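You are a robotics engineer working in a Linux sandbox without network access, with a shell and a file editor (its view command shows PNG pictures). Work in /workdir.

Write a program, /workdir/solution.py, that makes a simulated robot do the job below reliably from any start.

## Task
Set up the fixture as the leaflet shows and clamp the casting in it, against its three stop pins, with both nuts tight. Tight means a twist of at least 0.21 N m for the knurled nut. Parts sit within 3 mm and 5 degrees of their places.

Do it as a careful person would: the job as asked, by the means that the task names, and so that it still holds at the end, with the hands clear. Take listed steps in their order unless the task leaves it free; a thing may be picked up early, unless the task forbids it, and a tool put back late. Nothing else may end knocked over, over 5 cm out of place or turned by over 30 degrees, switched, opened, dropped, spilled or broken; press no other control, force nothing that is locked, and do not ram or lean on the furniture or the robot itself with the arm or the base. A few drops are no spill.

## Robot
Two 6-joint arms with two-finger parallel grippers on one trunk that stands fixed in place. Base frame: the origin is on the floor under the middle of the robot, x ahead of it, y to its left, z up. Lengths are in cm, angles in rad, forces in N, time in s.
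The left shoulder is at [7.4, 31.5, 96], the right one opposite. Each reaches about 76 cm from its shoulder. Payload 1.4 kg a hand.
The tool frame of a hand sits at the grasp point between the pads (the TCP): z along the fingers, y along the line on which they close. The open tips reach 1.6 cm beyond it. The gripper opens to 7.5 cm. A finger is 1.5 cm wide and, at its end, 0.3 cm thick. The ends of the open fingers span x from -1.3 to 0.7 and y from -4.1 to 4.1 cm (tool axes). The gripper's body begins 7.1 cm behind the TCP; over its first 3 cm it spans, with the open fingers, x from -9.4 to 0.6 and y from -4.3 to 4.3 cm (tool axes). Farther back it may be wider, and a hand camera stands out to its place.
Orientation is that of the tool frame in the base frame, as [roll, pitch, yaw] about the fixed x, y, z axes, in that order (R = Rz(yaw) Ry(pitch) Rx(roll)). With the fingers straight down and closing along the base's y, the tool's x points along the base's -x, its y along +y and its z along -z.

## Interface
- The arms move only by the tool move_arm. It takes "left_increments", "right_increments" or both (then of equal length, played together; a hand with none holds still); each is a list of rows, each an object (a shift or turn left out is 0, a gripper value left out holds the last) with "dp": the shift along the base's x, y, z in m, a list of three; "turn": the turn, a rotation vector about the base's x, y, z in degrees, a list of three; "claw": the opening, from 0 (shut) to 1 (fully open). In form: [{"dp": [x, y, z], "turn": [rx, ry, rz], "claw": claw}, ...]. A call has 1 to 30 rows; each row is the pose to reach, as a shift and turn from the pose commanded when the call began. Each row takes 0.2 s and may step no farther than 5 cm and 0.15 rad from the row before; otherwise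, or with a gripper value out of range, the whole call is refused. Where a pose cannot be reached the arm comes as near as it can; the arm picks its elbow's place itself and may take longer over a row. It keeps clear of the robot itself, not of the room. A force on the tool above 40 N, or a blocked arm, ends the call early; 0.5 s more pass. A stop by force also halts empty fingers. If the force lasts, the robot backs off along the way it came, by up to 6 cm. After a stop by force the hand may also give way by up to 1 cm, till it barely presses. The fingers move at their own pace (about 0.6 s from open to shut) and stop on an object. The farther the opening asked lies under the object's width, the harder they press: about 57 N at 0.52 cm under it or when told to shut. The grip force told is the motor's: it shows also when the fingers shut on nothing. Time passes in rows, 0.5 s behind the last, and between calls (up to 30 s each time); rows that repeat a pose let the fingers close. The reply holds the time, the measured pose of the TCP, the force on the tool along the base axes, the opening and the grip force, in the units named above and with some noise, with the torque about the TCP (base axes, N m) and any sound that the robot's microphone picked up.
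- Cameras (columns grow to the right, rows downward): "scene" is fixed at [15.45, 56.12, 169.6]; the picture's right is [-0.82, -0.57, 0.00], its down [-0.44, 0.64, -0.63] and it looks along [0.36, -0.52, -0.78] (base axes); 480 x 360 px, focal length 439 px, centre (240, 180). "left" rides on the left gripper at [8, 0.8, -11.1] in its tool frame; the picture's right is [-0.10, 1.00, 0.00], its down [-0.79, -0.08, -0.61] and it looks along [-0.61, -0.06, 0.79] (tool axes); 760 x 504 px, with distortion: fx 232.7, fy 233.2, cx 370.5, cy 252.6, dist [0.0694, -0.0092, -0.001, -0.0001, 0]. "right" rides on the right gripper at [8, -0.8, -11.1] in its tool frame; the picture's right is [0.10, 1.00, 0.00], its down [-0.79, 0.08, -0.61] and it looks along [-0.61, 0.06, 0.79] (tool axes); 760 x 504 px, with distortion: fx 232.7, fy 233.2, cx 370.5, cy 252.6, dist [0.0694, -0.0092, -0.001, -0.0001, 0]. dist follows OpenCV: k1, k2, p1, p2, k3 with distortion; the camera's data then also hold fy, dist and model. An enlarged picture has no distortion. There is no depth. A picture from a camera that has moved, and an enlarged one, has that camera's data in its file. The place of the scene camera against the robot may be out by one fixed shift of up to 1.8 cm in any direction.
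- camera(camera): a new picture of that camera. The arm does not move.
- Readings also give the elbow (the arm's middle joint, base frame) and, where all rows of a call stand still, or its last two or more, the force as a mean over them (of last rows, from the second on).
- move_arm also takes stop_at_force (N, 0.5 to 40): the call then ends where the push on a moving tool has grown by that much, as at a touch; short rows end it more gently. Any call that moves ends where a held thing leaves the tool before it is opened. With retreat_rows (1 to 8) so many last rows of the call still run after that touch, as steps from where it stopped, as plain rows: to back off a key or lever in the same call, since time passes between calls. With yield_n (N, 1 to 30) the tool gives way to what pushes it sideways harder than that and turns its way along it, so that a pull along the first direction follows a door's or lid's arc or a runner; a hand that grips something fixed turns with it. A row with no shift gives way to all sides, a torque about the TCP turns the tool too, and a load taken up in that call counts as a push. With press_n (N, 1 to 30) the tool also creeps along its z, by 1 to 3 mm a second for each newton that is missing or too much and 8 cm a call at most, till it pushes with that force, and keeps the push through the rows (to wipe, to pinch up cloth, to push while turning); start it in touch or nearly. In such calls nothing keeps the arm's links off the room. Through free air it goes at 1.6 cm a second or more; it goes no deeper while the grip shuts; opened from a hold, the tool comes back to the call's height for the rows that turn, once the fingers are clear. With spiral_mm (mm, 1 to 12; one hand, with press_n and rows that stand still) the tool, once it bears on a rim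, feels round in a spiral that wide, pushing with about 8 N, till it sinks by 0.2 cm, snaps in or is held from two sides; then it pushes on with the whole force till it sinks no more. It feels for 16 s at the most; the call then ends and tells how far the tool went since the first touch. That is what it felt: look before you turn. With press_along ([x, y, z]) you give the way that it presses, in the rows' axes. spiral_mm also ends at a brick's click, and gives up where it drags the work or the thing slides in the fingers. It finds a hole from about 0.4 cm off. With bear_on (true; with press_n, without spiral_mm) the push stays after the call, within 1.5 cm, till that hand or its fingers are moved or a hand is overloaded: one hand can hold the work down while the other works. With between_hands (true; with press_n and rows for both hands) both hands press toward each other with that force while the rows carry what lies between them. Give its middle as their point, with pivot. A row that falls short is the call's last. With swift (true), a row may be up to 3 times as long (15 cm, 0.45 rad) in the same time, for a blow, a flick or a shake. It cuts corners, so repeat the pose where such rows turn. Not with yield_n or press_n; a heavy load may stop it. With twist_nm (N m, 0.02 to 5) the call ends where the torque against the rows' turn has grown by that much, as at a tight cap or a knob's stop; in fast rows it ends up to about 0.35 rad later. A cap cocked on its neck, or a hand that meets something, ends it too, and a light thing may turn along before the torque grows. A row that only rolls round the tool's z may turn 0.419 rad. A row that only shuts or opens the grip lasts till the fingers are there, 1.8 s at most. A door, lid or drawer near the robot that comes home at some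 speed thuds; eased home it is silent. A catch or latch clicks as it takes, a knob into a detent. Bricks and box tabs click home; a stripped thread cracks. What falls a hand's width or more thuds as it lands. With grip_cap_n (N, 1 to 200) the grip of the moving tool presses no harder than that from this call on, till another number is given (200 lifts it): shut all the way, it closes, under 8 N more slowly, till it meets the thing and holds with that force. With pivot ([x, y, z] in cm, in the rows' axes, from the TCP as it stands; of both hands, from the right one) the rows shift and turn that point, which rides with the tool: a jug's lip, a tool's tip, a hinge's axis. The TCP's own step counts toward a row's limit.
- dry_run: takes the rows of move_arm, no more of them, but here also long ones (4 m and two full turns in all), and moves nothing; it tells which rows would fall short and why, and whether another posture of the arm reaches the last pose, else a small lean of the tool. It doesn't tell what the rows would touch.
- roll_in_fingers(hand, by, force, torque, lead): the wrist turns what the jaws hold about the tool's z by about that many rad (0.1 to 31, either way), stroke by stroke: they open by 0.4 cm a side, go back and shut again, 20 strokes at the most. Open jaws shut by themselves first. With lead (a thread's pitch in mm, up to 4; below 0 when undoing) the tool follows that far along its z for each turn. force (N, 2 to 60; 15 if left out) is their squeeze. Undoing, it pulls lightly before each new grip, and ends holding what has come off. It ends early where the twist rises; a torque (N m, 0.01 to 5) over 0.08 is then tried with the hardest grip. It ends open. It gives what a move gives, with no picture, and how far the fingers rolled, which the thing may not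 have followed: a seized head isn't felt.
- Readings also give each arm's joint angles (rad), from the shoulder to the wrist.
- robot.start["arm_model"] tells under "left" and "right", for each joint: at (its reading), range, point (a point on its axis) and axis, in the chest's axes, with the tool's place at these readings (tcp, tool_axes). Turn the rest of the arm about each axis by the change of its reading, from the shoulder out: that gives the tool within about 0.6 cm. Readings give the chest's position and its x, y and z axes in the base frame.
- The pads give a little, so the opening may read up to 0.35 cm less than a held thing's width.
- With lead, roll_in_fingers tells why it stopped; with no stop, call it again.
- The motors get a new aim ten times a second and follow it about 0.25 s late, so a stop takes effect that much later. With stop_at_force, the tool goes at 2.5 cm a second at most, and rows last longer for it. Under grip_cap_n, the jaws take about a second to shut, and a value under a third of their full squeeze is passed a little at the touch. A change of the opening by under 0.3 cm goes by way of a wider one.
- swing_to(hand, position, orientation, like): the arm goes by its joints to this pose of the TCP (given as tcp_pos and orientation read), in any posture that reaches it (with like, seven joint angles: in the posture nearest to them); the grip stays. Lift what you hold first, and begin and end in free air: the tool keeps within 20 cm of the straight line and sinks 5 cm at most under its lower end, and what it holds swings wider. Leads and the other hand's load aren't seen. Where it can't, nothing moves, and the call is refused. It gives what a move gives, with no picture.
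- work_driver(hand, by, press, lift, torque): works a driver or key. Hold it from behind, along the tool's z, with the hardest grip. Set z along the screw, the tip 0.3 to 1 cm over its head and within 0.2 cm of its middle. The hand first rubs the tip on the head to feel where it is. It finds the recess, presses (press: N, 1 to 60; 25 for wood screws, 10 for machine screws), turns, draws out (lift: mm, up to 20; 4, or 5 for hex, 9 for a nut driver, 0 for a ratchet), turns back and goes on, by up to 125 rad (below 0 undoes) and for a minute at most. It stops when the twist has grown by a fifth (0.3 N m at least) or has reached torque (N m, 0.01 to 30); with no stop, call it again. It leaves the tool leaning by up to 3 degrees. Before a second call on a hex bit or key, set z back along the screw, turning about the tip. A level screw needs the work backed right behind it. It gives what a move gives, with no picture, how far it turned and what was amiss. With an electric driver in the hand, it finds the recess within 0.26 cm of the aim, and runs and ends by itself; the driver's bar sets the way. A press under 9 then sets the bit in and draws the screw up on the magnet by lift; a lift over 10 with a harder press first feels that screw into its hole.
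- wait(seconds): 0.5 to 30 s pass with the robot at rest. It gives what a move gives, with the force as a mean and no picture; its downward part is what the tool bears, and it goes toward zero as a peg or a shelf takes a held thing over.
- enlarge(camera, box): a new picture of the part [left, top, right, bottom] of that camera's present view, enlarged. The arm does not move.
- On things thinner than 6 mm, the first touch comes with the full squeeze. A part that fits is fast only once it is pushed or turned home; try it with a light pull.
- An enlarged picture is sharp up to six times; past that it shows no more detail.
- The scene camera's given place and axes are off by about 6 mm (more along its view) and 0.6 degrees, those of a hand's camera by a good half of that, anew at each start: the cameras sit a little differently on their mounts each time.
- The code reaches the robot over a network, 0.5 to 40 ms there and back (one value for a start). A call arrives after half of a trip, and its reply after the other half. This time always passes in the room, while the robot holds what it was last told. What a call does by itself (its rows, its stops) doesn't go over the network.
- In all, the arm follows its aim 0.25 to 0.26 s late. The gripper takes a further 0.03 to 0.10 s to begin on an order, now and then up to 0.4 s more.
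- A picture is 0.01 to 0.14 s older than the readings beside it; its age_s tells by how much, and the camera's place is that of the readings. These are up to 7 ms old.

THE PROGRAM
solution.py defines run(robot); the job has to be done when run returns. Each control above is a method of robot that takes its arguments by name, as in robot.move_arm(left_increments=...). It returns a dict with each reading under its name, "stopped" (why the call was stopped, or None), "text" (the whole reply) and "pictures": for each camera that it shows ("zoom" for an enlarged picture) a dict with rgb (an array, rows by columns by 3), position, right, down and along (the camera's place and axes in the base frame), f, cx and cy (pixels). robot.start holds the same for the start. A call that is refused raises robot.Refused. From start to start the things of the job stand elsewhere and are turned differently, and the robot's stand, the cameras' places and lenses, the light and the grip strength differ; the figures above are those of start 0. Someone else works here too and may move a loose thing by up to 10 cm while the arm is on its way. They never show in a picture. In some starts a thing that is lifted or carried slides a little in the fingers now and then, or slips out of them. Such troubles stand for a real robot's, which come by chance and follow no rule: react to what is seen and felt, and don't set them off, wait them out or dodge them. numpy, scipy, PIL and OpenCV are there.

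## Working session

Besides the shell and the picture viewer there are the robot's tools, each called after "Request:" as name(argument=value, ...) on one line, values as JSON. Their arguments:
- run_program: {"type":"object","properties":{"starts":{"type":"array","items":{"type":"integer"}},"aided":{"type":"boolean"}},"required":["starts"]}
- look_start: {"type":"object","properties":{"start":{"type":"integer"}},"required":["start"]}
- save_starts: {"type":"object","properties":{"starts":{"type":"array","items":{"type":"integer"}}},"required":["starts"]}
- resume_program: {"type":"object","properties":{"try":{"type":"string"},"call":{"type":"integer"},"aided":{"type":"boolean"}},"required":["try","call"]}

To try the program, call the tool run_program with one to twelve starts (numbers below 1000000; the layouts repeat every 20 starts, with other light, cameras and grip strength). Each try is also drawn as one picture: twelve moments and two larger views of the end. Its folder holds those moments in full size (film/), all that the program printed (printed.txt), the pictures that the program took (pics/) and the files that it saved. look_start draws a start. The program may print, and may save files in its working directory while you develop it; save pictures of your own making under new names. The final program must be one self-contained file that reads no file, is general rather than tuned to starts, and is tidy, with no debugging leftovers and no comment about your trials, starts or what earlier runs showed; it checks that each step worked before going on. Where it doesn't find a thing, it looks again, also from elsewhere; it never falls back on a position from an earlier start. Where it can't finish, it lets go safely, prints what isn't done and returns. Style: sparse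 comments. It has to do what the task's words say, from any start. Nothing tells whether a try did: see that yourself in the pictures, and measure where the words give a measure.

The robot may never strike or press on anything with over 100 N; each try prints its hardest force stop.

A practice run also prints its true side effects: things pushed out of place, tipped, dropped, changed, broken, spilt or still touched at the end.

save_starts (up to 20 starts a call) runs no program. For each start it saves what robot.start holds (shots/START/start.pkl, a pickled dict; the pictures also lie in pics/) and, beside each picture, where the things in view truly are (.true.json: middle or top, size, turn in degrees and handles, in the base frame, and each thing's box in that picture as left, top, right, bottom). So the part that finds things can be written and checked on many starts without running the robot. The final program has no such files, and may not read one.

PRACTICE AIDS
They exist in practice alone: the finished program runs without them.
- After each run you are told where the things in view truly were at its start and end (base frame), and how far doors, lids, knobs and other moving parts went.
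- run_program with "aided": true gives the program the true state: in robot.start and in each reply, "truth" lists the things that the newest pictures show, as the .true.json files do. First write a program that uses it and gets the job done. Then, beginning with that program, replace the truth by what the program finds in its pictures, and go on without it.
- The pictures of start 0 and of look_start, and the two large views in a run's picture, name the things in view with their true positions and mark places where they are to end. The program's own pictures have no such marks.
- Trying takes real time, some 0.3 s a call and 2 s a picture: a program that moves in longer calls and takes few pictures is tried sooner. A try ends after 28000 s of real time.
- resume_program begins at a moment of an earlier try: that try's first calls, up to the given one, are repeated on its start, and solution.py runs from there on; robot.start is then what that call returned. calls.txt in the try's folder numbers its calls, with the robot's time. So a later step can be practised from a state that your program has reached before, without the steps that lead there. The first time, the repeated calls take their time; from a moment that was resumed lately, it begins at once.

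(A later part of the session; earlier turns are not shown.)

```bash
cd /workdir; ls; ls dev src; wc -l src/*.py; tail -30 runs/025_start7/dbg.txt | cut -c1-220
```

```text
dev
pics
runs
shots
solution.py
src
start0
dev:
ba.py
base0.py
fake.py
fing.py
fr.py
fr2.py
h.py
jl.py
kin.py
lib.py
mk.sh
mont.py
pic.py
r.py
replay.py
shape.py
sub.py
u.py
walk.py
x1.py
x2.py
x3.py
x4.py
x5.py
x6.py
x7.py
x8.py
x9.py

src:
a_base.py
b_shapes.py
c_vision.py
d_parts.py
e_arm.py
f_sight.py
g_hands.py
h_job.py
   91 src/a_base.py
  165 src/b_shapes.py
  197 src/c_vision.py
  173 src/d_parts.py
  328 src/e_arm.py
  196 src/f_sight.py
  168 src/g_hands.py
  189 src/h_job.py
 1507 total
300   before -0.1 [-0.06 -0.03 -0.10]
301 STOPPED stopped in row 18 (left hand): the torque grew by the amount asked; the commanded pose is now the measured one
301   tighten 0.9 False 16.36 -0.03 [ 0.03  0.04 -0.03] [-0.10  0.60  0.60] t: 1161.5
left_tcp_pos: [44.93, 3.07, 83.29]
left_orientation: [-3.098, 0.227, 2.541]
left_wrist_force: [-0.1, 0.6, 0.6]
left_torque: [0.03, 0.04, -0.03]
left_gripper_width: 2.86
left_finger_force: 53.3
left_joint angles: [0.59, 0.845, 0.0, 1.201, 0.871, 1.524, -0.01]
left_elbow: [24.2, 18.01, 113.6
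303  reg l True 0.86 443 [ 0.01  0.04 -0.02 -0.04  0.07 -0.04]
303 INSPECT knurled nut True 0.72 0.77* 0.71 [ 0.08 -0.01 -0.05 -0.25 -0.38  0.00]
304   grip 0 2.91 52.5 [-0.01 -0.02  0.02 -0.10  0.04 -0.01]
304   before -0.04 [ 0.07  0.02 -0.04]
305   tighten 1.3 True 32.66 0.65 [ 0.11 -0.06  0.65] [ 2.30 -1.90  1.10] t: 1175.2
left_tcp_pos: [44.72, 3.19, 83.22]
left_orientation: [-3.097, 0.213, 2.264]
left_wrist_force: [2.3, -1.9, 1.1]
left_torque: [0.11, -0.06, 0.65]
left_gripper_width: 2.9
left_finger_force: 53.5
left_joint angles: [0.595, 0.862, 0.0, 1.169, 0.918, 1.468, -0.278]
left_elbow: [24.39, 17.49, 113
306   grip 4.6 4.6 0.1 [ 0.15  0.07 -0.02  0.11 -0.33 -3.40]
307   go [ 0.18 -0.14  0.10 -0.20 -0.16  0.10] F [-0.30  0.40 -2.30]
308  reg l True 0.75 526 [ 0.03  0.09 -0.07  0.34 -0.05  0.27]
308 INSPECT knurled nut True 0.66 0.69* 0.62 [ 0.13 -0.01 -0.04  0.12  0.18  0.00]
309   go [ 0.12 -0.09 -0.06 -0.12 -0.06  0.29] F [-5.60  2.90 -1.80]
311   travel l [ 0.00 -0.01 -0.03 -0.27  0.26 -0.31] elb 1.55 fr [-0.09 -0.17 -0.13  0.05  0.07  0.22] [ 0.24  0.69  0.42  0.38  0.29  0.39]
```

```bash
cd /workdir; cat src/a_base.py src/b_shapes.py src/c_vision.py
```

```text
"""Sets up the casting fixture as its leaflet shows and clamps the casting in it.

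Lengths are in cm. The world frame is the fixture plate's: its origin lies in the middle of the
plate's face, z points up and x runs from the near stud to the far one.
"""
import functools
import itertools

import cv2
import numpy as np
from scipy.optimize import least_squares
from scipy.spatial import ConvexHull
from scipy.spatial.transform import Rotation

X, Y, Z = np.eye(3)


class Trouble(Exception):
    """A step did not work out."""


class Lost(Trouble):
    """The held thing has left the fingers."""


def vec(*values):
    return np.array(values, float)


def unit(v):
    return v / (np.linalg.norm(v, axis=-1, keepdims=True) + 1e-12)


def norm(v):
    return float(np.linalg.norm(v))


def rot(w):
    return cv2.Rodrigues(np.array(w, float))[0]


def rotvec(matrix):
    return Rotation.from_matrix(matrix).as_rotvec()


def frame(*axes):
    return Rotation.from_matrix(np.transpose(axes)).as_matrix()


def yawed(degrees):
    return rot(Z * np.radians(degrees))


def wrap(degrees):
    return (degrees + 180.0) % 360.0 - 180.0


def bearing(v):
    return float(np.degrees(np.arctan2(v[1], v[0])))


class Pose:
    def __init__(self, p=(0, 0, 0), R=np.eye(3)):
        self.p, self.R = np.array(p, float), R

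    def __call__(self, points):
        return np.asarray(points, float) @ self.R.T + self.p

    def __mul__(self, other):
        return Pose(self(other.p), self.R @ other.R)

    def inverse(self):
        return Pose(-self.p @ self.R, self.R.T)

    def moved(self, shift, turn=(0, 0, 0)):
        return Pose(self.p + shift, rot(turn) @ self.R)

    def to(self, other):
        """The shift and turn that lead from this pose to the other."""
        return np.r_[other.p - self.p, rotvec(other.R @ self.R.T)]

    def turned_about(self, point, turn):
        return Pose(point + rot(turn) @ (self.p - point), rot(turn) @ self.R)

    @property
    def yaw(self):
        return bearing(self.R[:, 0])

    @property
    def lean(self):
        return float(np.degrees(np.arccos(np.clip(self.R[2, 2], -1, 1))))
# ---------------------------------------------------------------- shapes

def circle(x, y, radius, count=40):
    angles = np.arange(count) * 2 * np.pi / count
    return np.c_[x + radius * np.cos(angles), y + radius * np.sin(angles)]


def rounded(corners):
    """A polygon from (x, y, radius) corners."""
    points = []
    for before, corner, after in zip(np.roll(corners, 1, 0), np.array(corners), np.roll(corners, -1, 0)):
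        a, b = unit(before[:2] - corner[:2]), unit(after[:2] - corner[:2])
        half = np.arccos(a @ b) / 2
        middle = corner[:2] + unit(a + b) * corner[2] / np.sin(half)
        first, last = (corner[:2] + v * corner[2] / np.tan(half) - middle for v in (a, b))
        points += [middle + corner[2] * unit(first + t * (last - first))
                   for t in np.linspace(0, 1, 7 if corner[2] else 1)]
    return np.array(points)


def rectangle(x0, x1, y0, y1, radius=0.0):
    return rounded([(x0, y0, radius), (x1, y0, radius), (x1, y1, radius), (x0, y1, radius)])


def trace(polygon, height, spacing):
    """Points at even steps round a polygon, with their tangents."""
    sides = np.roll(polygon, -1, 0) - polygon
    lengths = np.linalg.norm(sides, axis=1)
    ends = np.cumsum(lengths)
    count = max(int(ends[-1] / spacing), 14)
    at = (np.arange(count) + 0.5) * ends[-1] / count
    side = np.searchsorted(ends, at)
    tangents = unit(sides[side])
    points = polygon[side] + tangents * (at - ends[side] + lengths[side])[:, None]
    return np.c_[points, np.full(count, height)], np.c_[tangents, np.zeros(count)]


def segment(a, b, spacing):
    count = max(int(norm(b - a) / spacing), 1)
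    return a + (b - a) * ((np.arange(count) + 0.5) / count)[:, None], np.tile(unit(b - a), (count, 1))


def joined(curves):
    curves = list(curves) + [(np.zeros((0, 3)), np.zeros((0, 3)))]
    return np.vstack([c[0] for c in curves]), np.vstack([c[1] for c in curves])


class Region:
    """Signed distances to a polygon with holes."""

    def __init__(self, outline, holes=()):
        self.low = outline.min(0) - 1
        self.cell = max(np.ptp(outline, axis=0).max() / 500, 0.015)
        size = ((outline.max(0) + 1 - self.low) / self.cell).astype(int) + 1
        mask = np.zeros(size[::-1], np.uint8)
        for polygon, value in [(outline, 1)] + [(hole, 0) for hole in holes]:
            cv2.fillPoly(mask, [np.round((polygon - self.low) / self.cell * 16).astype(np.int32)], value, shift=4)
        outside, inside = (cv2.distanceTransform(m, cv2.DIST_L2, 5) for m in (1 - mask, mask))
        self.map = (outside - inside + mask) * self.cell

    def distance(self, u, v):
        u, v = (u - self.low[0]) / self.cell, (v - self.low[1]) / self.cell
        i, j = np.clip(v, 0, self.map.shape[0] - 1), np.clip(u, 0, self.map.shape[1] - 1)
        return self.map[(i + 0.5).astype(int), (j + 0.5).astype(int)] + np.hypot(i - v, j - u) * self.cell


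class Lathe:
    """A solid of revolution from its (radius, height) profile, which runs up the outside."""

    def __init__(self, profile, at=(0, 0)):
        self.profile, self.at = np.array(profile, float), vec(*at, 0)
        bore = self.profile.copy()
        bore[bore[:, 0] == 0, 0] = -1
        self.region = Region(bore)
        radius, low, high = self.profile[:, 0].max(), self.profile[:, 1].min(), self.profile[:, 1].max()
        self.bounds = self.at + vec(-radius, -radius, low), self.at + vec(radius, radius, high)

    def distance(self, points):
        points = points - self.at
        return self.region.distance(np.hypot(points[..., 0], points[..., 1]), points[..., 2])

    def edges(self, eye, spacing):
        curves, eye = [], eye - self.at
        for (r0, z0), (r1, z1) in zip(self.profile, np.roll(self.profile, -1, 0)):
            if r0 > 0:
                curves.append(trace(circle(0, 0, r0, 90), z0, spacing))
            if r0 > 0 and z1 - z0 > 0.2:
                graze = (r0 + (r1 - r0) / (z1 - z0) * (eye[2] - z0)) / max(norm(eye[:2]), 1e-6)
                for side in (1, -1) if abs(graze) < 0.9 else ():
                    out = yawed(bearing(eye) + side * np.degrees(np.arccos(graze)))[:, 0]
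                    curves.append(segment(r0 * out + z0 * Z, r1 * out + z1 * Z, spacing / 2))
        points, tangents = joined(curves)
        return points + self.at, tangents


class Prism:
    def __init__(self, outline, low, high, holes=(), marks=()):
        self.outline, self.low, self.high = np.array(outline, float), low, high
        self.drawn = [self.outline, *holes, *marks]
        self.region = Region(self.outline, holes)
        self.bounds = vec(*self.outline.min(0), low), vec(*self.outline.max(0), high)

    def distance(self, points):
        flat = self.region.distance(points[..., 0], points[..., 1])
        upright = np.maximum(self.low - points[..., 2], points[..., 2] - self.high)
        return np.where((flat > 0) & (upright > 0), np.hypot(flat, upright), np.maximum(flat, upright))

    def edges(self, eye, spacing):
        curves = [trace(polygon, self.high, spacing) for polygon in self.drawn]
        curves.append(trace(self.outline, self.low, spacing * 1.5))
        sides = unit(np.roll(self.outline, -1, 0) - self.outline)
        for corner, a, b in zip(self.outline, sides, np.roll(sides, 1, 0)):
            if a @ b < 0.6:
                curves.append(segment(vec(*corner, self.low), vec(*corner, self.high), spacing))
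        return joined(curves)


class Hull:
    def __init__(self, points):
        self.planes = np.unique(ConvexHull(points).equations.round(4), axis=0)
        self.points, self.bounds = points, (points.min(0), points.max(0))

    def distance(self, points):
        return (points @ self.planes[:, :3].T + self.planes[:, 3]).max(-1)


class Body:
    """Solids at a pose."""

    def __init__(self, solids, pose):
        self.solids, self.pose = solids, pose

    def distance(self, points):
        local = self.pose.inverse()(points)
        return np.min([solid.distance(local) for solid in self.solids], 0)

    def corners(self):
        return self.pose([c for solid in self.solids for c in itertools.product(*zip(*solid.bounds))])

    def wires(self):
        """Points on the body's edges and round its sides."""
        return self.pose(joined(solid.edges(eye, 0.5) for solid in self.solids for eye in (99 * X, 99 * Y))[0])

    def hides(self, points, eye, margin):
        inverse = self.pose.inverse()
        points = inverse(points)
        rays = inverse(eye) - points
        hidden = np.zeros(len(points), bool)
        for solid in self.solids:
            with np.errstate(divide='ignore', invalid='ignore'):
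                a, b = (solid.bounds[0] - 0.3 - points) / rays, (solid.bounds[1] + 0.3 - points) / rays
            near, far = np.minimum(a, b).max(1).clip(0), np.maximum(a, b).min(1).clip(None, 1)
            met = np.flatnonzero((near < far) & ~hidden)
            steps = near[met, None] + (far - near)[met, None] * np.linspace(0, 1, 22) ** 1.5
            hidden[met] = solid.distance(points[met, None] + rays[met, None] * steps[..., None]).min(1) < margin
        return hidden

    def edges(self, eye, spacing, others=(), margin=-0.03):
        """The edges that can be seen from the eye, in the body's own frame."""
        local = self.pose.inverse()(eye)
        points, tangents = joined(solid.edges(local, spacing) for solid in self.solids)
        for body in (self, *others):
            seen = ~body.hides(self.pose(points), eye, -0.025 if body is self else margin)
            points, tangents = points[seen], tangents[seen]
        return points, tangents
# ---------------------------------------------------------------- pictures

class View:
    """A picture with the pose of its camera (x right, y down, z along)."""

    def __init__(self, picture, pose):
        self.pose = pose
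        self.rgb = picture['rgb']
        self.f = vec(picture['f'], picture.get('fy', picture['f']))
        self.centre = vec(picture['cx'], picture['cy']) - 0.5
        self.dist = picture.get('dist')
        self.size = vec(*self.rgb.shape[1::-1])
        self.bright = np.percentile(self.rgb[::4, ::4], 90)
        self.tone = cv2.GaussianBlur(self.rgb.astype(np.float32) + 40, (0, 0), 0.7)

    def project(self, points, pose=None):
        pose = pose or self.pose
        local = (points - pose.p) @ pose.R
        xy = local[..., :2] / np.maximum(local[..., 2:], 0.05)
        if self.dist is not None:
            k1, k2, p1, p2 = self.dist[:4]
            x, y = xy[..., 0], xy[..., 1]
            r = np.minimum(x * x + y * y, 4.5)
            s = 1 + k1 * r + k2 * r * r
            xy = np.stack([x * s + 2 * p1 * x * y + p2 * (r + 2 * x * x),
                           y * s + 2 * p2 * x * y + p1 * (r + 2 * y * y)], -1)
        return xy * self.f + self.centre

    def rays(self, pixels):
        xy = (np.asarray(pixels, float).reshape(-1, 2) - self.centre) / self.f
        if self.dist is not None:
            xy = cv2.undistortPointsIter(xy[:, None], np.eye(3), np.array(self.dist, float),
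                                         None, None, (3, 20, 1e-9))[:, 0]
        return np.c_[xy, np.ones(len(xy))] @ self.pose.R.T

    def on_plane(self, pixels, height):
        rays = self.rays(pixels)
        return self.pose.p + rays * (height - self.pose.p[2]) / np.minimum(rays[:, 2:], -1e-3)

    def scale(self, point):
        """Pixels per cm at a point."""
        return self.f[0] / max((point - self.pose.p) @ self.pose.R[:, 2], 1.0)

    def shows(self, pixels):
        return ((pixels > 2) & (pixels < self.size - 3)).all(-1)

    def colour(self, points):
        pixels = self.project(points)
        pixels = pixels[self.shows(pixels)]
        return np.median(sample(self.rgb, pixels[None])[0], 0) if len(pixels) else None


def sample(image, pixels):
    return cv2.remap(image, pixels.astype(np.float32), None, cv2.INTER_LINEAR,
                     borderMode=cv2.BORDER_REPLICATE)


def edge_field(tone, blur, floor=0.012):
    """Edge directions as doubled angles, of length near 1 on an edge of any contrast."""
    gx, gy = (cv2.Sobel(np.log(tone), cv2.CV_32F, a, b) / 8 for a, b in ((1, 0), (0, 1)))
    xx, yy, xy = (gx * gx).mean(2), (gy * gy).mean(2), (gx * gy).mean(2)
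    field = np.dstack([xx - yy, 2 * xy]) / (xx + yy + floor ** 2)[..., None]
    return cv2.GaussianBlur(field, (0, 0), blur)


def doubled(normals):
    return np.stack([normals[..., 0] ** 2 - normals[..., 1] ** 2,
                     2 * normals[..., 0] * normals[..., 1]], -1)


def image_normals(view, points, tangents, camera=None):
    pixels = view.project(points, camera)
    along = unit(view.project(points + 0.01 * tangents, camera) - pixels)
    return pixels, along[..., ::-1] * vec(-1, 1)


def agreement(view, field, points, tangents, shifts, camera=None):
    """How well an enlarged picture's edges agree with a shape's, for each shift of the shape."""
    camera = camera or view.pose
    lens = camera.R @ np.array([[view.f[0], 0, 0], [0, view.f[1], 0], [*view.centre, 1]])
    u, v, depth = (np.float32(a)[:, None] + np.float32(b)
                   for a, b in zip((shifts @ lens).T, ((points - camera.p) @ lens).T))
    depth = np.maximum(depth, 0.1)
    normals = doubled(image_normals(view, points, tangents, camera)[1])
    found = cv2.remap(field, u / depth, v / depth, cv2.INTER_NEAREST)
    return found.reshape(len(shifts), -1) @ np.float32(normals).ravel() / len(points)


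def edge_offsets(view, pixels, normals, reach, rising):
    """How far along each normal the likeliest edge lies, and how strong it is."""
    steps = np.arange(-np.ceil(reach) - 1, np.ceil(reach) + 1.1, 0.5)
    line = pixels[:, None] + normals[:, None] * steps[:, None]
    side = normals[:, None, ::-1] * vec(-1, 1)
    profile = sum(sample(view.tone, line + k * side) for k in (-1.2, 0, 1.2)) / 3
    change = profile[:, 2:] - profile[:, :-2]
    slope = np.sqrt((change ** 2).mean(2)) * ~(rising[:, None] & (change.sum(2) < 0))
    before, here, after = slope[:, :-2], slope[:, 1:-1], slope[:, 2:]
    steps = steps[2:-2]
    contrast = here / profile[:, 2:-2].mean(2)
    merit = np.sqrt(contrast) * ((here >= before) & (here > after)) * np.exp(-0.7 * (steps / reach) ** 2)
    rows, best = np.arange(len(pixels)), merit.argmax(1)
    a, b, c = before[rows, best], here[rows, best], after[rows, best]
    offsets = steps[best] + np.clip(0.25 * (a - c) / np.minimum(a - 2 * b + c, -1e-9), -0.25, 0.25)
    return offsets, contrast[rows, best] * (merit[rows, best] > 0)


class Fit:
    def __init__(self, values, spread, support, count):
        self.values, self.spread, self.support, self.count = values, spread, support, count


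def fit_edges(view, model, sigma, reaches, start=None, painted=False):
    """Finds the values for which a model's edges lie on the picture's.

    model(values, frozen) gives the edge points, their tangents, the camera's pose and what it
    needs to give the same points again for values nearby. The values' prior is 0 +- sigma.
    Painted edges lie at height 0 and have their bright side to the right.
    """
    sigma = np.asarray(sigma, float)
    values = np.zeros(len(sigma)) if start is None else np.array(start, float)
    spread, support, count = np.diag(sigma ** 2), 0.0, 0
    for reach in reaches:
        points, tangents, camera, frozen = model(values, None)
        pixels, normals = image_normals(view, points, tangents, camera)
        keep = view.shows(pixels)
        if keep.sum() < 12:
            return Fit(values, np.diag(sigma ** 2), 0.0, 0)
        pixels, normals = pixels[keep], normals[keep]
        offsets, strength = edge_offsets(view, pixels, normals, reach, painted & (points[keep, 2] == 0))
        slopes = []
        for step in np.diag(sigma * 1e-3):
            points, _, camera, _ = model(values + step, frozen)
            slopes.append(((view.project(points[keep], camera) - pixels) * normals).sum(1) * 1e3)
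        slopes = np.array(slopes).T
        trust = np.clip((strength - 0.004) / 0.02, 0, 1)
        change, noise = np.zeros(len(sigma)), max(reach / 4, 0.5)
        for width in (4, 2, 1, 1):
            miss = offsets - slopes @ change
            weight = trust / (1 + (miss / (width * noise)) ** 2) ** 2 / (3 * noise) ** 2
            normal = slopes.T @ (slopes * weight[:, None]) + np.eye(len(sigma))
            change = np.linalg.solve(normal, slopes.T @ (weight * offsets) - values / sigma)
        values = values + change * sigma
        spread = np.linalg.inv(normal) * np.outer(sigma, sigma)
        agree = (np.abs(offsets - slopes @ change) < max(1.0, reach / 2.5)) & (strength > 0.009)
        support, count = float(agree.mean()), int(agree.sum())
    return Fit(values, spread, support, count)


def camera_pose(picture):
    return Pose(picture['position'], frame(picture['right'], picture['down'], picture['along']))


def reaches(first):
    """Search widths in pixels, from wide to narrow."""
    first = float(np.clip(first, 3, 40))
    return [first, *np.geomspace(first, 1.5, 3 + int(np.log2(first / 1.5) * 1.3))]


def fit_body(view, body, pivot, axes, sigma, others, reach):
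    """Fits a body's pose: a shift along the given axes and a turn about them, through the pivot."""
    start = body.pose
    spacing = float(np.clip(4 / view.scale(pivot), 0.08, 0.4))

    def posed(values):
        return start.turned_about(pivot, axes @ values[3:]).moved(axes @ values[:3])

    def model(values, frozen):
        pose = posed(values)
        frozen = frozen or Body(body.solids, pose).edges(view.pose.p, spacing, others, 0.08)
        return pose(frozen[0]), frozen[1] @ pose.R.T, view.pose, frozen

    fit = fit_edges(view, model, sigma, reaches(reach * view.scale(pivot)))
    fit.pose = posed(fit.values)
    return fit


def likely_poses(view, solids, middle, half, turns, step, others=()):
    """Scored poses of a shape within a square round a point, the best first."""
    field = edge_field(view.tone, max(0.55 * step * view.scale(middle), 0.7))
    tiles = int(np.ceil(half / (25 * step)))
    steps = np.arange(-half / tiles, half / tiles + step / 2, step)
    grid = np.stack(np.meshgrid(steps, steps, [0]), -1).reshape(-1, 3)
    found = []
    for tile in itertools.product(*[np.linspace(-half, half, 2 * tiles + 1)[1::2]] * 2, [0]):
        if not view.shows(view.project(middle + tile + grid[::7])).any():
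            continue
        for turn in turns:
            pose = Pose(middle + tile, turn)
            points, tangents = Body(solids, pose).edges(view.pose.p, 3 * step, others)
            if len(points) < 10:
                continue
            some = np.linspace(0, len(points) - 1, min(len(points), 90)).astype(int)
            scores = agreement(view, field, pose(points[some]), tangents[some] @ turn.T, grid)
            square = scores.reshape(len(steps), -1)
            peaks = np.flatnonzero((square == cv2.dilate(square, np.ones((7, 7)))) & (square > 0.12))
            found += [(float(scores[k]), pose.moved(grid[k])) for k in peaks]
    return sorted(found, key=lambda entry: -entry[0])
```

```bash
cd /workdir; cat src/d_parts.py src/e_arm.py
```

```text
# ---------------------------------------------------------------- the fixture and its parts

BENCH = -2.0
HOLES = {'rest pad': [(3.9, 3.5), (0.0, -6.0), (-3.9, 3.5)],
         'stop pin': [(5.785, -5.5), (5.785, 7.2), (-2.0, -9.28)],
         'heel post': [(9.8, 3.5), (-9.8, 3.5)]}
PAINT = {'rest pad': (230, 190, 60), 'stop pin': (235, 235, 235), 'heel post': (200, 50, 50)}
RING = (0.935, 1.26)
LABEL = rectangle(-10.8, -9.2, -8.0, -1.0)
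STUDS = [(7.0, 3.5), (-7.0, 3.5)]
STUD_TOP = 6.35
STUD_RIM = 6.2
SPIGOT = 1.4
PLATE = Body([Prism(rectangle(-11.93, 11.93, -12.44, 12.44), BENCH, 0, marks=[
    LABEL[::-1], *(circle(x, y, radius)[::way] for holes in HOLES.values() for x, y in holes
                   for radius, way in zip(RING, (1, -1)))])], Pose())
STUD = [Lathe([(0, 0), (0.39, 0), (0.39, STUD_TOP - 0.15), (0.245, STUD_TOP), (0, STUD_TOP)])]
BOLT = [Lathe([(0, 0), (0.66, 0), (0.66, 0.86), (0, 0.86)])]
BOLTS = list(itertools.product((-10.47, 10.47), (-10.97, 10.97)))


def rectified(view, middle, steps):
    return sample(view.rgb, view.project(middle + np.stack(np.meshgrid(steps, steps, [0]), -1)[:, :, 0]))


def spot_rings(view, plate):
    """The painted rings found near where the plate's pose puts them, and their pixels."""
    radii = np.hypot(*np.meshgrid(*[np.arange(-9, 10) / 6] * 2))
    pattern = np.exp(-((radii - np.mean(RING)) / 0.25) ** 2).astype(np.float32)
    rings, pixels = [], []
    for ring in np.c_[np.vstack(list(HOLES.values())), np.zeros(8)]:
        flat = rectified(view, plate(ring), np.arange(-20, 21) / 6).max(2).astype(np.float32)
        _, score, _, peak = cv2.minMaxLoc(cv2.matchTemplate(flat, pattern, cv2.TM_CCOEFF_NORMED))
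        if score > 0.55:
            rings.append(ring)
            pixels.append(view.project(plate(ring) + vec(peak[0] - 11, peak[1] - 11, 0) / 6))
    return np.array(rings), np.array(pixels)


def spot_plate(view, middle, half, yaws):
    """The plate's likeliest pose near a point, from the picture rectified to the plate's height."""
    def detail(image):
        image = image.astype(np.float32)
        return cv2.GaussianBlur(image, (0, 0), 1.3) - cv2.GaussianBlur(image, (0, 0), 4)

    steps = np.arange(-half - 18, half + 18, 1 / 3)
    flat = detail(rectified(view, middle, steps))
    paint = [(PLATE.solids[0].outline, (50, 50, 50)), (LABEL, (220, 220, 220))]
    for name, holes in HOLES.items():
        paint += [(circle(x, y, r), c) for x, y in holes for r, c in ((RING[1], PAINT[name]), (RING[0], (50, 50, 50)))]
    best = []
    for yaw in yaws:
        drawing = np.full((432, 432, 3), 120, np.uint8)
        for polygon, colour in paint:
            cv2.fillPoly(drawing, [np.int32((polygon @ yawed(yaw)[:2, :2].T + 18) * 12 + 2)], colour)
        pattern = detail(cv2.resize(drawing, (108, 108), interpolation=cv2.INTER_AREA))
        _, score, _, (i, j) = cv2.minMaxLoc(cv2.matchTemplate(flat, pattern, cv2.TM_CCOEFF_NORMED))
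        best.append((score, yaw, i, j))
    score, yaw, i, j = max(best)
    return score, Pose(middle + vec(steps[i] + 18, steps[j] + 18, 0), yawed(yaw))


class Kind:
    """A kind of part. Its origin lies in the face that it rests on, at the place it is held by."""

    def __init__(self, name, solids, tint, spots, width, grip, rests, turns=(0,), weight=0.0, balance=(0, 0, 0)):
        self.name, self.solids, self.tint, self.spots = name, solids, tint, np.array(spots, float)
        self.width, self.grip, self.rests, self.turns = width, grip, rests, turns
        self.weight, self.balance = weight, vec(*balance)
        self.round = len(turns) == 1
        corners = Body(solids, Pose()).corners()
        self.low, self.high = corners[:, 2].min(), corners[:, 2].max()
        self.size = np.ptp(corners, axis=0).max()
        self.frame = 0.6 * self.size + (5 if tint == 'black' else 0)

    def shows_in(self, view, pose):
        """Whether the picture has this kind's colour where the pose puts it."""
        colour = view.colour(pose(self.spots))
        if colour is None:
            return False
        red, green, blue = colour + 8.0
        tints = {'red': np.log(red / green) / 0.64, 'blue': np.log(blue / red) / 0.44,
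                 'yellow': np.log(min(red, green) / blue) / 0.37}
        if self.tint in tints:
            return tints[self.tint] > 0.5
        return max(tints.values()) < 1 and (self.tint == 'grey' or colour.mean() < 0.6 * view.bright)


def peg(*profile):
    return [Lathe([(0, -SPIGOT), (0.36, -SPIGOT), (0.485, 0.15 - SPIGOT), (0.485, 0), *profile])]


def ring_of(radius, height):
    return np.c_[circle(0, 0, radius, 12), np.full(12, height)]


def slot(x):
    return rounded([(x - 0.7, 4.7, 0.69), (x + 0.7, 4.7, 0.69), (x + 0.7, 10.32, 0.3), (x - 0.7, 10.32, 0.3)])


BOSS = vec(0, -4.92, 0)
PAD = Kind('rest pad', peg((0.9, 0), (0.9, 1.38), (0, 1.38)),
           'yellow', ring_of(0.4, 0.8), 1.8, 0.45, [0.0])
PIN = Kind('stop pin', peg((0.7, 0), (0.7, 3.54), (0.37, 4.0), (0, 4.0)),
           'grey', ring_of(0.4, 2.0), 1.4, 1.9, [0.0])
POST = Kind('heel post', peg((0.9, 0), (0.9, 2.97), (0.3, 2.97), (0.3, 3.46), (0.18, 3.6), (0, 3.6)),
            'red', ring_of(0.4, 1.5), 1.8, 1.3, [0.0])
WASHER = Kind('washer', [Lathe([(0.495, 0), (1.085, 0), (1.145, 0.06), (1.145, 0.54), (1.085, 0.6), (0.495, 0.6),
                                (0.435, 0.54), (0.435, 0.06)])],
              'grey', ring_of(0.8, 0.6), 2.3, 0.05, [-0.2, BENCH + 0.8])
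NUT = Kind('knurled nut', [Lathe([(0.44, 0), (0.87, 0), (0.87, 0.6), (1.475, 0.6), (1.475, 1.78), (0.47, 1.78)])],
           'black', ring_of(0.9, 1.8), 3.0, 0.65, [BENCH])
STRAP = Kind('strap', [Prism([(3.85, -1.1), (3.85, 1.1), (-2.25, 1.1), (-3.85, 0.6), (-3.85, -0.6), (-2.25, -1.1)],
                             0, 1.2, [circle(0, 0, 0.5), circle(2.85, 0, 0.42)])],
             'blue', ring_of(0.8, 1.2), 2.2, 0.35, [-0.4], range(-24, 25, 8))
CASTING = Kind('casting', [
    Prism(rounded([(-5, -8.5, 1.4), (5, -8.5, 1.4), (5, 8.5, 1.3), (1.77, 8.5, 0.7), (0.72, 6.6, 0),
                   (-5, 6.01, 0.4)]) - BOSS[:2], 0, 1.58, [slot(2.01), slot(-2.01)]),
    Lathe([(0.9, 1.58), (2.25, 1.58), (1.96, 4.6), (0.95, 4.6)])],
    'grey', ring_of(3.0, 1.6), 4.3, 2.4, [BENCH], range(-20, 21, 5), 6.7, (0.15, 3.6, 1.1))


class Thing(Body):
    def __init__(self, kind, pose):
        super().__init__(kind.solids, pose)
        self.kind = kind

    @property
    def middle(self):
        return self.corners().mean(0)

    def overlaps(self, other, view):
        """Whether two finds fill the same space or the same spot of a picture."""
        return (min(a.distance(b.pose(b.kind.spots)).min() for a, b in ((self, other), (other, self))) < 0.15
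                or norm(view.project(self.middle) - view.project(other.middle)) < 0.6 * view.scale(self.middle))


# ---------------------------------------------------------------- the hand

OPENING = 7.5
PINCH = vec(0.2, 0, 1.6)
DOWN = np.diag([-1.0, 1.0, -1.0])
FINGER = [(1.6, -0.55, 0.5, 0.28), (-1.18, -3.1, 0.55, 0.75), (-3.8, -5.9, 0.55, 1.83), (-6.5, -9.4, 0.6, 3.0)]
FINGER_EDGES = [((0.452, 0, 1.603), (-0.8, -0.039, 1.327), 8), ((-0.8, -0.039, 1.327), (-3.44, 0.087, -1.67), 22),
                ((0.452, 0, 1.603), (0.52, 0.265, 1.618), 4), ((0.52, 0.265, 1.618), (0.538, 0.744, -1.176), 18),
                ((0.538, 0.744, -1.176), (0.554, 1.827, -3.82), 22)]


def box(low, high):
    return Hull(np.array(list(itertools.product(*zip(low, high))), float))


@functools.lru_cache
def hand_solids(opening):
    fingers = [Hull(np.array([(x, side * (opening / 2 + y), z) for z, back, front, thick in FINGER[k:k + 2]
                              for x in (back, front) for y in (0, thick)]))
               for side in (1, -1) for k in range(3)]
    return fingers + [box((-9.4, -4.5, -18), (0.6, 4.5, -6.5))]


def finger_edges(opening):
    return joined((mirror * (np.linspace(a, b, count + 6)[3:-3] + Y * opening / 2),
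                   np.tile(mirror * unit(np.subtract(b, a)), (count, 1)))
                  for mirror in (vec(1, 1, 1), vec(1, -1, 1)) for a, b, count in FINGER_EDGES)


def attitude(heading, tilt):
    """The tool's axes with the fingers pointing down and, by the tilt, toward the heading."""
    return yawed(heading) @ rot(-Y * np.radians(tilt)) @ DOWN


def pinching(point, heading, tilt):
    return Pose(point, attitude(heading, tilt)) * Pose(-PINCH)
# ---------------------------------------------------------------- the arms

JOINTS = [0, 1, 3, 4, 5, 6]
STIFFNESS = vec(80, 80, 80, 20, 10, 10) * 100
FRICTION = np.radians([0.28, 0.8, 0.45, 0.42, 0.38, 0.32])
SCATTER = np.radians([0.08, 0.16, 0.35, 0.26, 0.11, 0.07])
BACKLASH = np.radians([0.155, 0, 0, 0, 0, 0])
ELBOW_BENT = 0.72  # a straighter arm sways in a way that the readings do not show


class Chain:
    """An arm's six joints, from the robot's own model."""

    def __init__(self, model, chest):
        self.home = np.array(model['at'])[JOINTS]
        self.low, self.high = np.array(model['range'])[JOINTS].T + vec(0.07, -0.07)[:, None]
        self.low[2] = ELBOW_BENT
        self.points = chest(np.array(model['point'])[JOINTS])
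        self.axes = unit(np.array(model['axis'])[JOINTS]) @ chest.R.T
        self.tool = chest * Pose(model['tcp'], frame(*model['tool_axes']))

    def forward(self, angles):
        """The tool's pose and its Jacobian."""
        link, axes, points = Pose(), np.zeros((6, 3)), np.zeros((6, 3))
        for k, turn in enumerate(self.axes * (angles - self.home)[:, None]):
            axes[k], points[k] = link.R @ self.axes[k], link(self.points[k])
            matrix = rot(turn)
            link = link * Pose(self.points[k] - matrix @ self.points[k], matrix)
        pose = link * self.tool
        return pose, np.vstack([np.cross(axes, pose.p - points).T, axes.T])

    def solve(self, goal, angles):
        """The joint angles nearest to a pose, and what they miss it by. The place counts most."""
        weights = vec(1, 1, 1, 6, 6, 6)
        for _ in range(40):
            pose, jacobian = self.forward(angles)
            miss, jacobian = pose.to(goal) * weights, jacobian * weights[:, None]
            free = np.ones(6)
            for _ in range(2):
                used = jacobian * free
                step = np.linalg.solve(used.T @ used + 0.3 * np.eye(6), used.T @ miss)
                free *= ~((angles <= self.low) & (step < 0) | (angles >= self.high) & (step > 0))
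                if free.all():
                    break
            if np.abs(step).max() < 2e-5:
                break
            angles = np.clip(angles + step / max(1, np.abs(step).max() / 0.3), self.low, self.high)
        return angles, norm(miss)


class Friction:
    """How far each joint's aim has to lead it before it moves: a middle and a half width."""

    def __init__(self):
        self.state = np.c_[np.zeros(6), FRICTION]
        self.spread = np.diag([0.3, 0.3]) ** 2 * FRICTION[:, None, None] ** 2

    def lead(self, way):
        return self.state[:, 0] + way * self.state[:, 1]

    def learn(self, way, lead, travel):
        drift = np.diag([0.03 ** 2 + 0.15 ** 2 * travel, 0.02 ** 2 + 0.08 ** 2 * travel])
        self.spread += drift * FRICTION[:, None, None] ** 2
        for k in np.flatnonzero(way):
            row = vec(1, way[k])
            gain = self.spread[k] @ row / (row @ self.spread[k] @ row + (1.2 * SCATTER[k]) ** 2)
            self.state[k] += gain * np.clip(lead[k] - row @ self.state[k], -3 * SCATTER[k], 3 * SCATTER[k])
            self.spread[k] -= np.outer(gain, row @ self.spread[k])
        self.state[:, 1] = np.clip(self.state[:, 1], 0.5 * FRICTION, 2.5 * FRICTION)


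class Arm:
    """Moves an arm in the plate's frame. Pictures of the plate correct what the motors read."""

    def __init__(self, robot, side, base):
        start = robot.start
        self.robot, self.side, self.base = robot, side, base
        self.sign = 1 if side == 'left' else -1
        self.chain = Chain(start['arm_model'][side], Pose(start['chest position'], frame(*start['chest axes'])))
        self.reading = start
        self.motors = self.read_motors()
        self.aim, self.lag, self.adrift = self.motors.copy(), np.zeros(6), True
        self.friction = Friction()
        self.opening = OPENING
        self.lens = start['pictures'][side]
        self.mount = self.read_pose().inverse() * camera_pose(self.lens)
        self.casing = [box(vec(7.6, 0.8 * self.sign - 1.4, -13.6), vec(10.5, 0.8 * self.sign + 1.4, -10.7)),
                       box(vec(0, 0.8 * self.sign - 0.7, -16), vec(9.5, 0.8 * self.sign + 0.7, -12))]
        # Errors: six joint offsets, six sags, then the shift and turn of the base.
        self.errors = np.zeros(12)
        self.spread = np.diag(np.r_[np.radians([0.5, 0.7, 0.7, 2, 2, 2, 0.01, 0.8, 0.8, 1.5, 1.5, 1.5]),
                                    1.5, 1.5, 1.5, np.radians([0.3, 0.3, 2])] ** 2)
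        self.held, self.in_hand, self.load = None, None, 0.0
        self.other = None

    def read(self, name):
        return np.array(self.reading[f'{self.side}_{name}'], float)

    def read_pose(self):
        return Pose(self.read('tcp_pos'), Rotation.from_euler('xyz', self.read('orientation')).as_matrix())

    def read_motors(self):
        """The joint angles, refined by the tool's place, which is told with more digits."""
        angles = self.read('joint angles')[JOINTS]
        pose, jacobian = self.chain.forward(angles)
        slopes = jacobian[:3]
        return angles + slopes.T @ np.linalg.solve(slopes @ slopes.T + 400 * np.eye(3), self.read('tcp_pos') - pose.p)

    def error_terms(self, angles):
        return np.c_[np.eye(6), np.diag(self.chain.forward(angles)[1][2] / vec(50, 50, 50, 20, 20, 20))]

    @property
    def angles(self):
        return self.motors + self.lag + self.error_terms(self.motors) @ self.errors

    @property
    def pose(self):
        return self.base * self.chain.forward(self.angles)[0]

    def jacobian(self, point, angles=None):
        """How the joints shift and turn a point of the tool's frame."""
        pose, jacobian = self.chain.forward(self.angles if angles is None else angles)
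        shift, turn = self.base.R @ jacobian[:3], self.base.R @ jacobian[3:]
        return np.vstack([shift + np.cross(turn.T, self.base.R @ pose.R @ point).T, turn])

    def hand(self, pose=None, opening=None):
        opening = float(self.read('gripper_width')) if opening is None else opening
        return Body(hand_solids(round(opening, 1)) + self.casing, pose or self.pose)

    def solve(self, goal, start=None):
        return self.chain.solve(self.base.inverse() * goal, self.angles if start is None else start)

    def facing(self, point):
        """The heading from the shoulder to a point."""
        return bearing(point - self.base(self.chain.points[0]))

    # -- pictures

    def look(self, point=None, half_width=None):
        """A picture, enlarged round a point if one is given."""
        camera = self.pose * self.mount
        if point is None:
            return View(self.robot.camera(camera=self.side)['pictures'][self.side], camera)
        whole = View(self.lens, camera)
        half = np.clip(half_width * whole.scale(point), whole.size[0] / 12, 300) * whole.size / whole.size[0]
        middle = np.clip(whole.project(point), half, whole.size - half)
        picture = self.robot.enlarge(camera=self.side, box=[round(v) for v in (*middle - half, *middle + half)])
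        return View(picture['pictures']['zoom'], camera)

    def doubt(self, camera):
        """How the errors move the camera, and the spread of its pose."""
        lever = np.cross(np.eye(3), camera.p - self.base.p).T
        slopes = np.c_[self.jacobian(self.mount.p) @ self.error_terms(self.motors),
                       np.block([[np.eye(3), lever], [np.zeros((3, 3)), np.eye(3)]])]
        return slopes, slopes @ self.spread @ slopes.T + np.diag([0.005] * 3 + [0.0003] * 3) ** 2

    def correct(self, camera, change, remaining):
        """Takes in a measured change to the camera's pose, with the spread that remains."""
        slopes, spread = self.doubt(camera)
        gain = self.spread @ slopes.T @ np.linalg.inv(spread)
        self.spread -= gain @ (spread - remaining) @ gain.T
        update = gain @ change
        self.errors += update[:12]
        self.base = self.base.moved(update[12:15], update[15:])

    def unsettle(self, degrees):
        self.spread[:6, :6] += np.diag(np.radians(degrees * vec(0.4, 0.4, 0.4, 1, 1, 1)) ** 2)

    # -- motion

    def call(self, control, **arguments):
        """Works a control. Both arms take the readings, as an arm at rest creeps."""
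        reading = getattr(self.robot, control)(**arguments)
        self.take_reading(reading)
        self.other.take_reading(reading)

    def take_reading(self, reading):
        self.reading = reading
        moved = self.read_motors() - self.motors
        self.motors = self.motors + moved
        self.lag = np.clip(self.lag - moved, -BACKLASH, BACKLASH)
        self.unsettle(0.03 + 0.6 * np.sqrt(norm(moved)) * min(1, 10 * norm(moved)))

    def anchor(self):
        """Commands the present pose outright, so that later increments start from a known pose."""
        aim = self.motors + self.friction.lead(0) + self.bearing_lead(self.angles, None)
        pose = self.chain.forward(aim)[0]
        try:
            self.call('swing_to', hand=self.side, position=list(pose.p), like=list(np.insert(aim, 2, 0)),
                      orientation=list(Rotation.from_matrix(pose.R).as_euler('xyz')))
            self.aim, self.adrift = aim, False
        except self.robot.Refused:
            pass

    def send(self, aims, opening=None, **options):
        aims = self.spaced(aims)
        if opening is not None:
            self.opening, aims = opening, [self.aim] + aims
        for first in range(0, len(aims), 30):
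            start, rows = self.chain.forward(self.aim)[0], []
            for self.aim in aims[first:first + 30]:
                change = start.to(self.chain.forward(self.aim)[0])
                rows.append({'dp': list(change[:3] / 100), 'turn': list(np.degrees(change[3:])),
                             'claw': float(np.clip(self.opening / OPENING, 0, 1))})
            self.call('move_arm', **{f'{self.side}_increments': rows}, **options)
            if self.reading['stopped']:
                self.aim, self.adrift = self.motors + self.friction.lead(0), True
            if self.held and self.read('gripper_width') < self.held.kind.width - 0.9:
                raise Lost(f'the {self.held.kind.name} has slipped out of the fingers')
            if self.reading['stopped']:
                return False
        return True

    def bearing_lead(self, angles, push):
        """The lead that carries the load and makes a push: a point of the tool's frame and its wrench."""
        torque = np.zeros(6)
        if self.load:
            torque += self.jacobian(self.in_hand(self.held.kind.balance), angles)[2] * self.load
        if push:
            torque += self.jacobian(push[0], angles).T @ np.pad(push[1], (0, 6 - len(push[1])))
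        return torque / STIFFNESS

    def drive(self, path, touching=False, push=None, opening=None, **options):
        """Leads the joints along a path of angles, with friction and backlash taken up ahead."""
        before, start, lag, way, aims = self.angles, self.motors, self.lag, np.zeros(6), []
        offset = self.error_terms(self.motors) @ self.errors
        for angles in path:
            way = np.clip(way + (angles - before) / (0.6 * SCATTER), -1, 1)
            lag = np.where(np.abs(way) == 1, -way * BACKLASH, lag)
            offset = self.error_terms(angles - offset) @ self.errors
            before, bearing_lead = angles, self.bearing_lead(angles, push)
            aims.append(angles - offset - lag + self.friction.lead(way) + bearing_lead)
        if not self.send(aims + aims[-1:], opening, **options):
            return False
        if not touching and not push:
            slid = (np.abs(way) == 1) & ((np.abs(self.motors - start) > 0.5 * SCATTER) | (np.abs(path[-1] - self.angles) > SCATTER))
            self.friction.learn(way * slid, self.aim - self.motors - bearing_lead, norm(self.motors - start))
        return True

    def relax(self, opening=None):
        """Takes all push off the tool where it stands."""
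        self.drive([self.angles], touching=True, opening=opening)

    def wiggle(self, push, degrees):
        """Rocks the wrist round in a small circle while pushing."""
        middle = self.motors + self.friction.lead(vec(0, 1, 0, 0, 0, 0)) + self.bearing_lead(self.angles, push)
        size = self.friction.state[:, 1] + np.radians(degrees) * vec(0, 0, 0, 1, 1.6, 0)
        self.send([middle + size * vec(0, 0, 0, np.cos(angle), np.sin(angle), 0)
                   for angle in np.arange(7) * np.pi / 3] + [middle])

    def spaced(self, aims):
        result = [self.aim]
        for aim in aims:
            change = self.chain.forward(result[-1])[0].to(self.chain.forward(aim)[0])
            result += list(np.linspace(result[-1], aim, 2 + int(max(norm(change[:3]) / 4, norm(change[3:]) / 0.145)))[1:])
        return result[1:]

    def line(self, goal, step=1.5, start=None):
        """Joint angles along a straight line."""
        path = [self.angles if start is None else start]
        first = self.base * self.chain.forward(path[0])[0]
        change = first.to(goal)
        count = 1 + int(max(norm(change[:3]) / step, norm(change[3:]) / 0.1))
        for share in np.arange(1, count + 1) / count:
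            path.append(self.solve(first.moved(share * change[:3], share * change[3:]), path[-1])[0])
        return path[1:]

    def go(self, goal, step=1.5, **options):
        return self.drive(self.line(goal, step), **options)

    def route(self, goal, height):
        """Joint angles that lead up to a height, across and down to a goal."""
        here = self.pose
        up = self.line(here.moved(Z * max(height - here.p[2], 0)), 2.5)
        over = self.solve(goal.moved(Z * max(height - goal.p[2], 0)), up[-1])[0]
        across = np.linspace(up[-1], over, 2 + int(max(np.abs(over - up[-1]) * vec(16, 16, 12, 10, 10, 10))))
        return up + list(across[1:]) + self.line(goal, 2.0, over)

    def travel(self, goal, height, opening=None):
        for _ in range(3):
            if self.adrift:
                if self.pose.p[2] < height:
                    self.go(self.pose.moved((height - self.pose.p[2]) * Z), touching=True)
                self.anchor()
            if self.drive(self.route(goal, height), opening=opening):
                return
        raise Trouble(f'the {self.side} arm is blocked')

    def follow(self, poses, **options):
        path = [self.angles]
        for pose in poses:
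            path.append(self.solve(pose, path[-1])[0])
        return self.drive(path[1:], **options)

    def twist(self, point):
        """The torque that the tool feels about the upright through a point, in N m."""
        lever = (self.pose.p - point) / 100
        return float(self.read('torque')[2] + np.cross(lever, self.base.R @ self.read('wrist_force'))[2])

    def miss(self, goal, point):
        here = self.pose
        return np.r_[goal(point) - here(point), here.to(goal)[3:]]

    def nudge(self, goal, point, tolerance):
        """One fine step toward a pose, by the joints that make it most surely.

        The tolerance holds for the shift of a point of the tool's frame and for the turn.
        """
        miss, jacobian = self.miss(goal, point) / tolerance, self.jacobian(point) / tolerance[:, None]
        leverage = np.linalg.norm(jacobian, axis=0)
        options = []
        for free in itertools.product((0, 1), repeat=6):
            used = jacobian * free
            step = np.linalg.solve(used.T @ used + np.diag((0.1 * leverage) ** 2), used.T @ miss)
            doubt = np.hypot(0.6 * SCATTER + 0.3 * BACKLASH, 0.1 * step) * free
            options.append((norm(used @ step - miss) ** 2 + norm(leverage * doubt) ** 2, free, step))
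        _, free, step = min(options)
        return any(free) and self.drive([self.angles + step])

    def settle(self, goal, point, tolerance):
        for slack in np.geomspace(1, 2, 14):
            miss = self.miss(goal, point) / tolerance / slack
            if norm(miss[:2]) < 1.2 and np.abs(miss[2:]).max() < 1.5 or not self.nudge(goal, point, tolerance):
                break

    def grip(self, opening, **options):
        self.send([self.aim], opening, **options)
        return float(self.read('gripper_width'))
```

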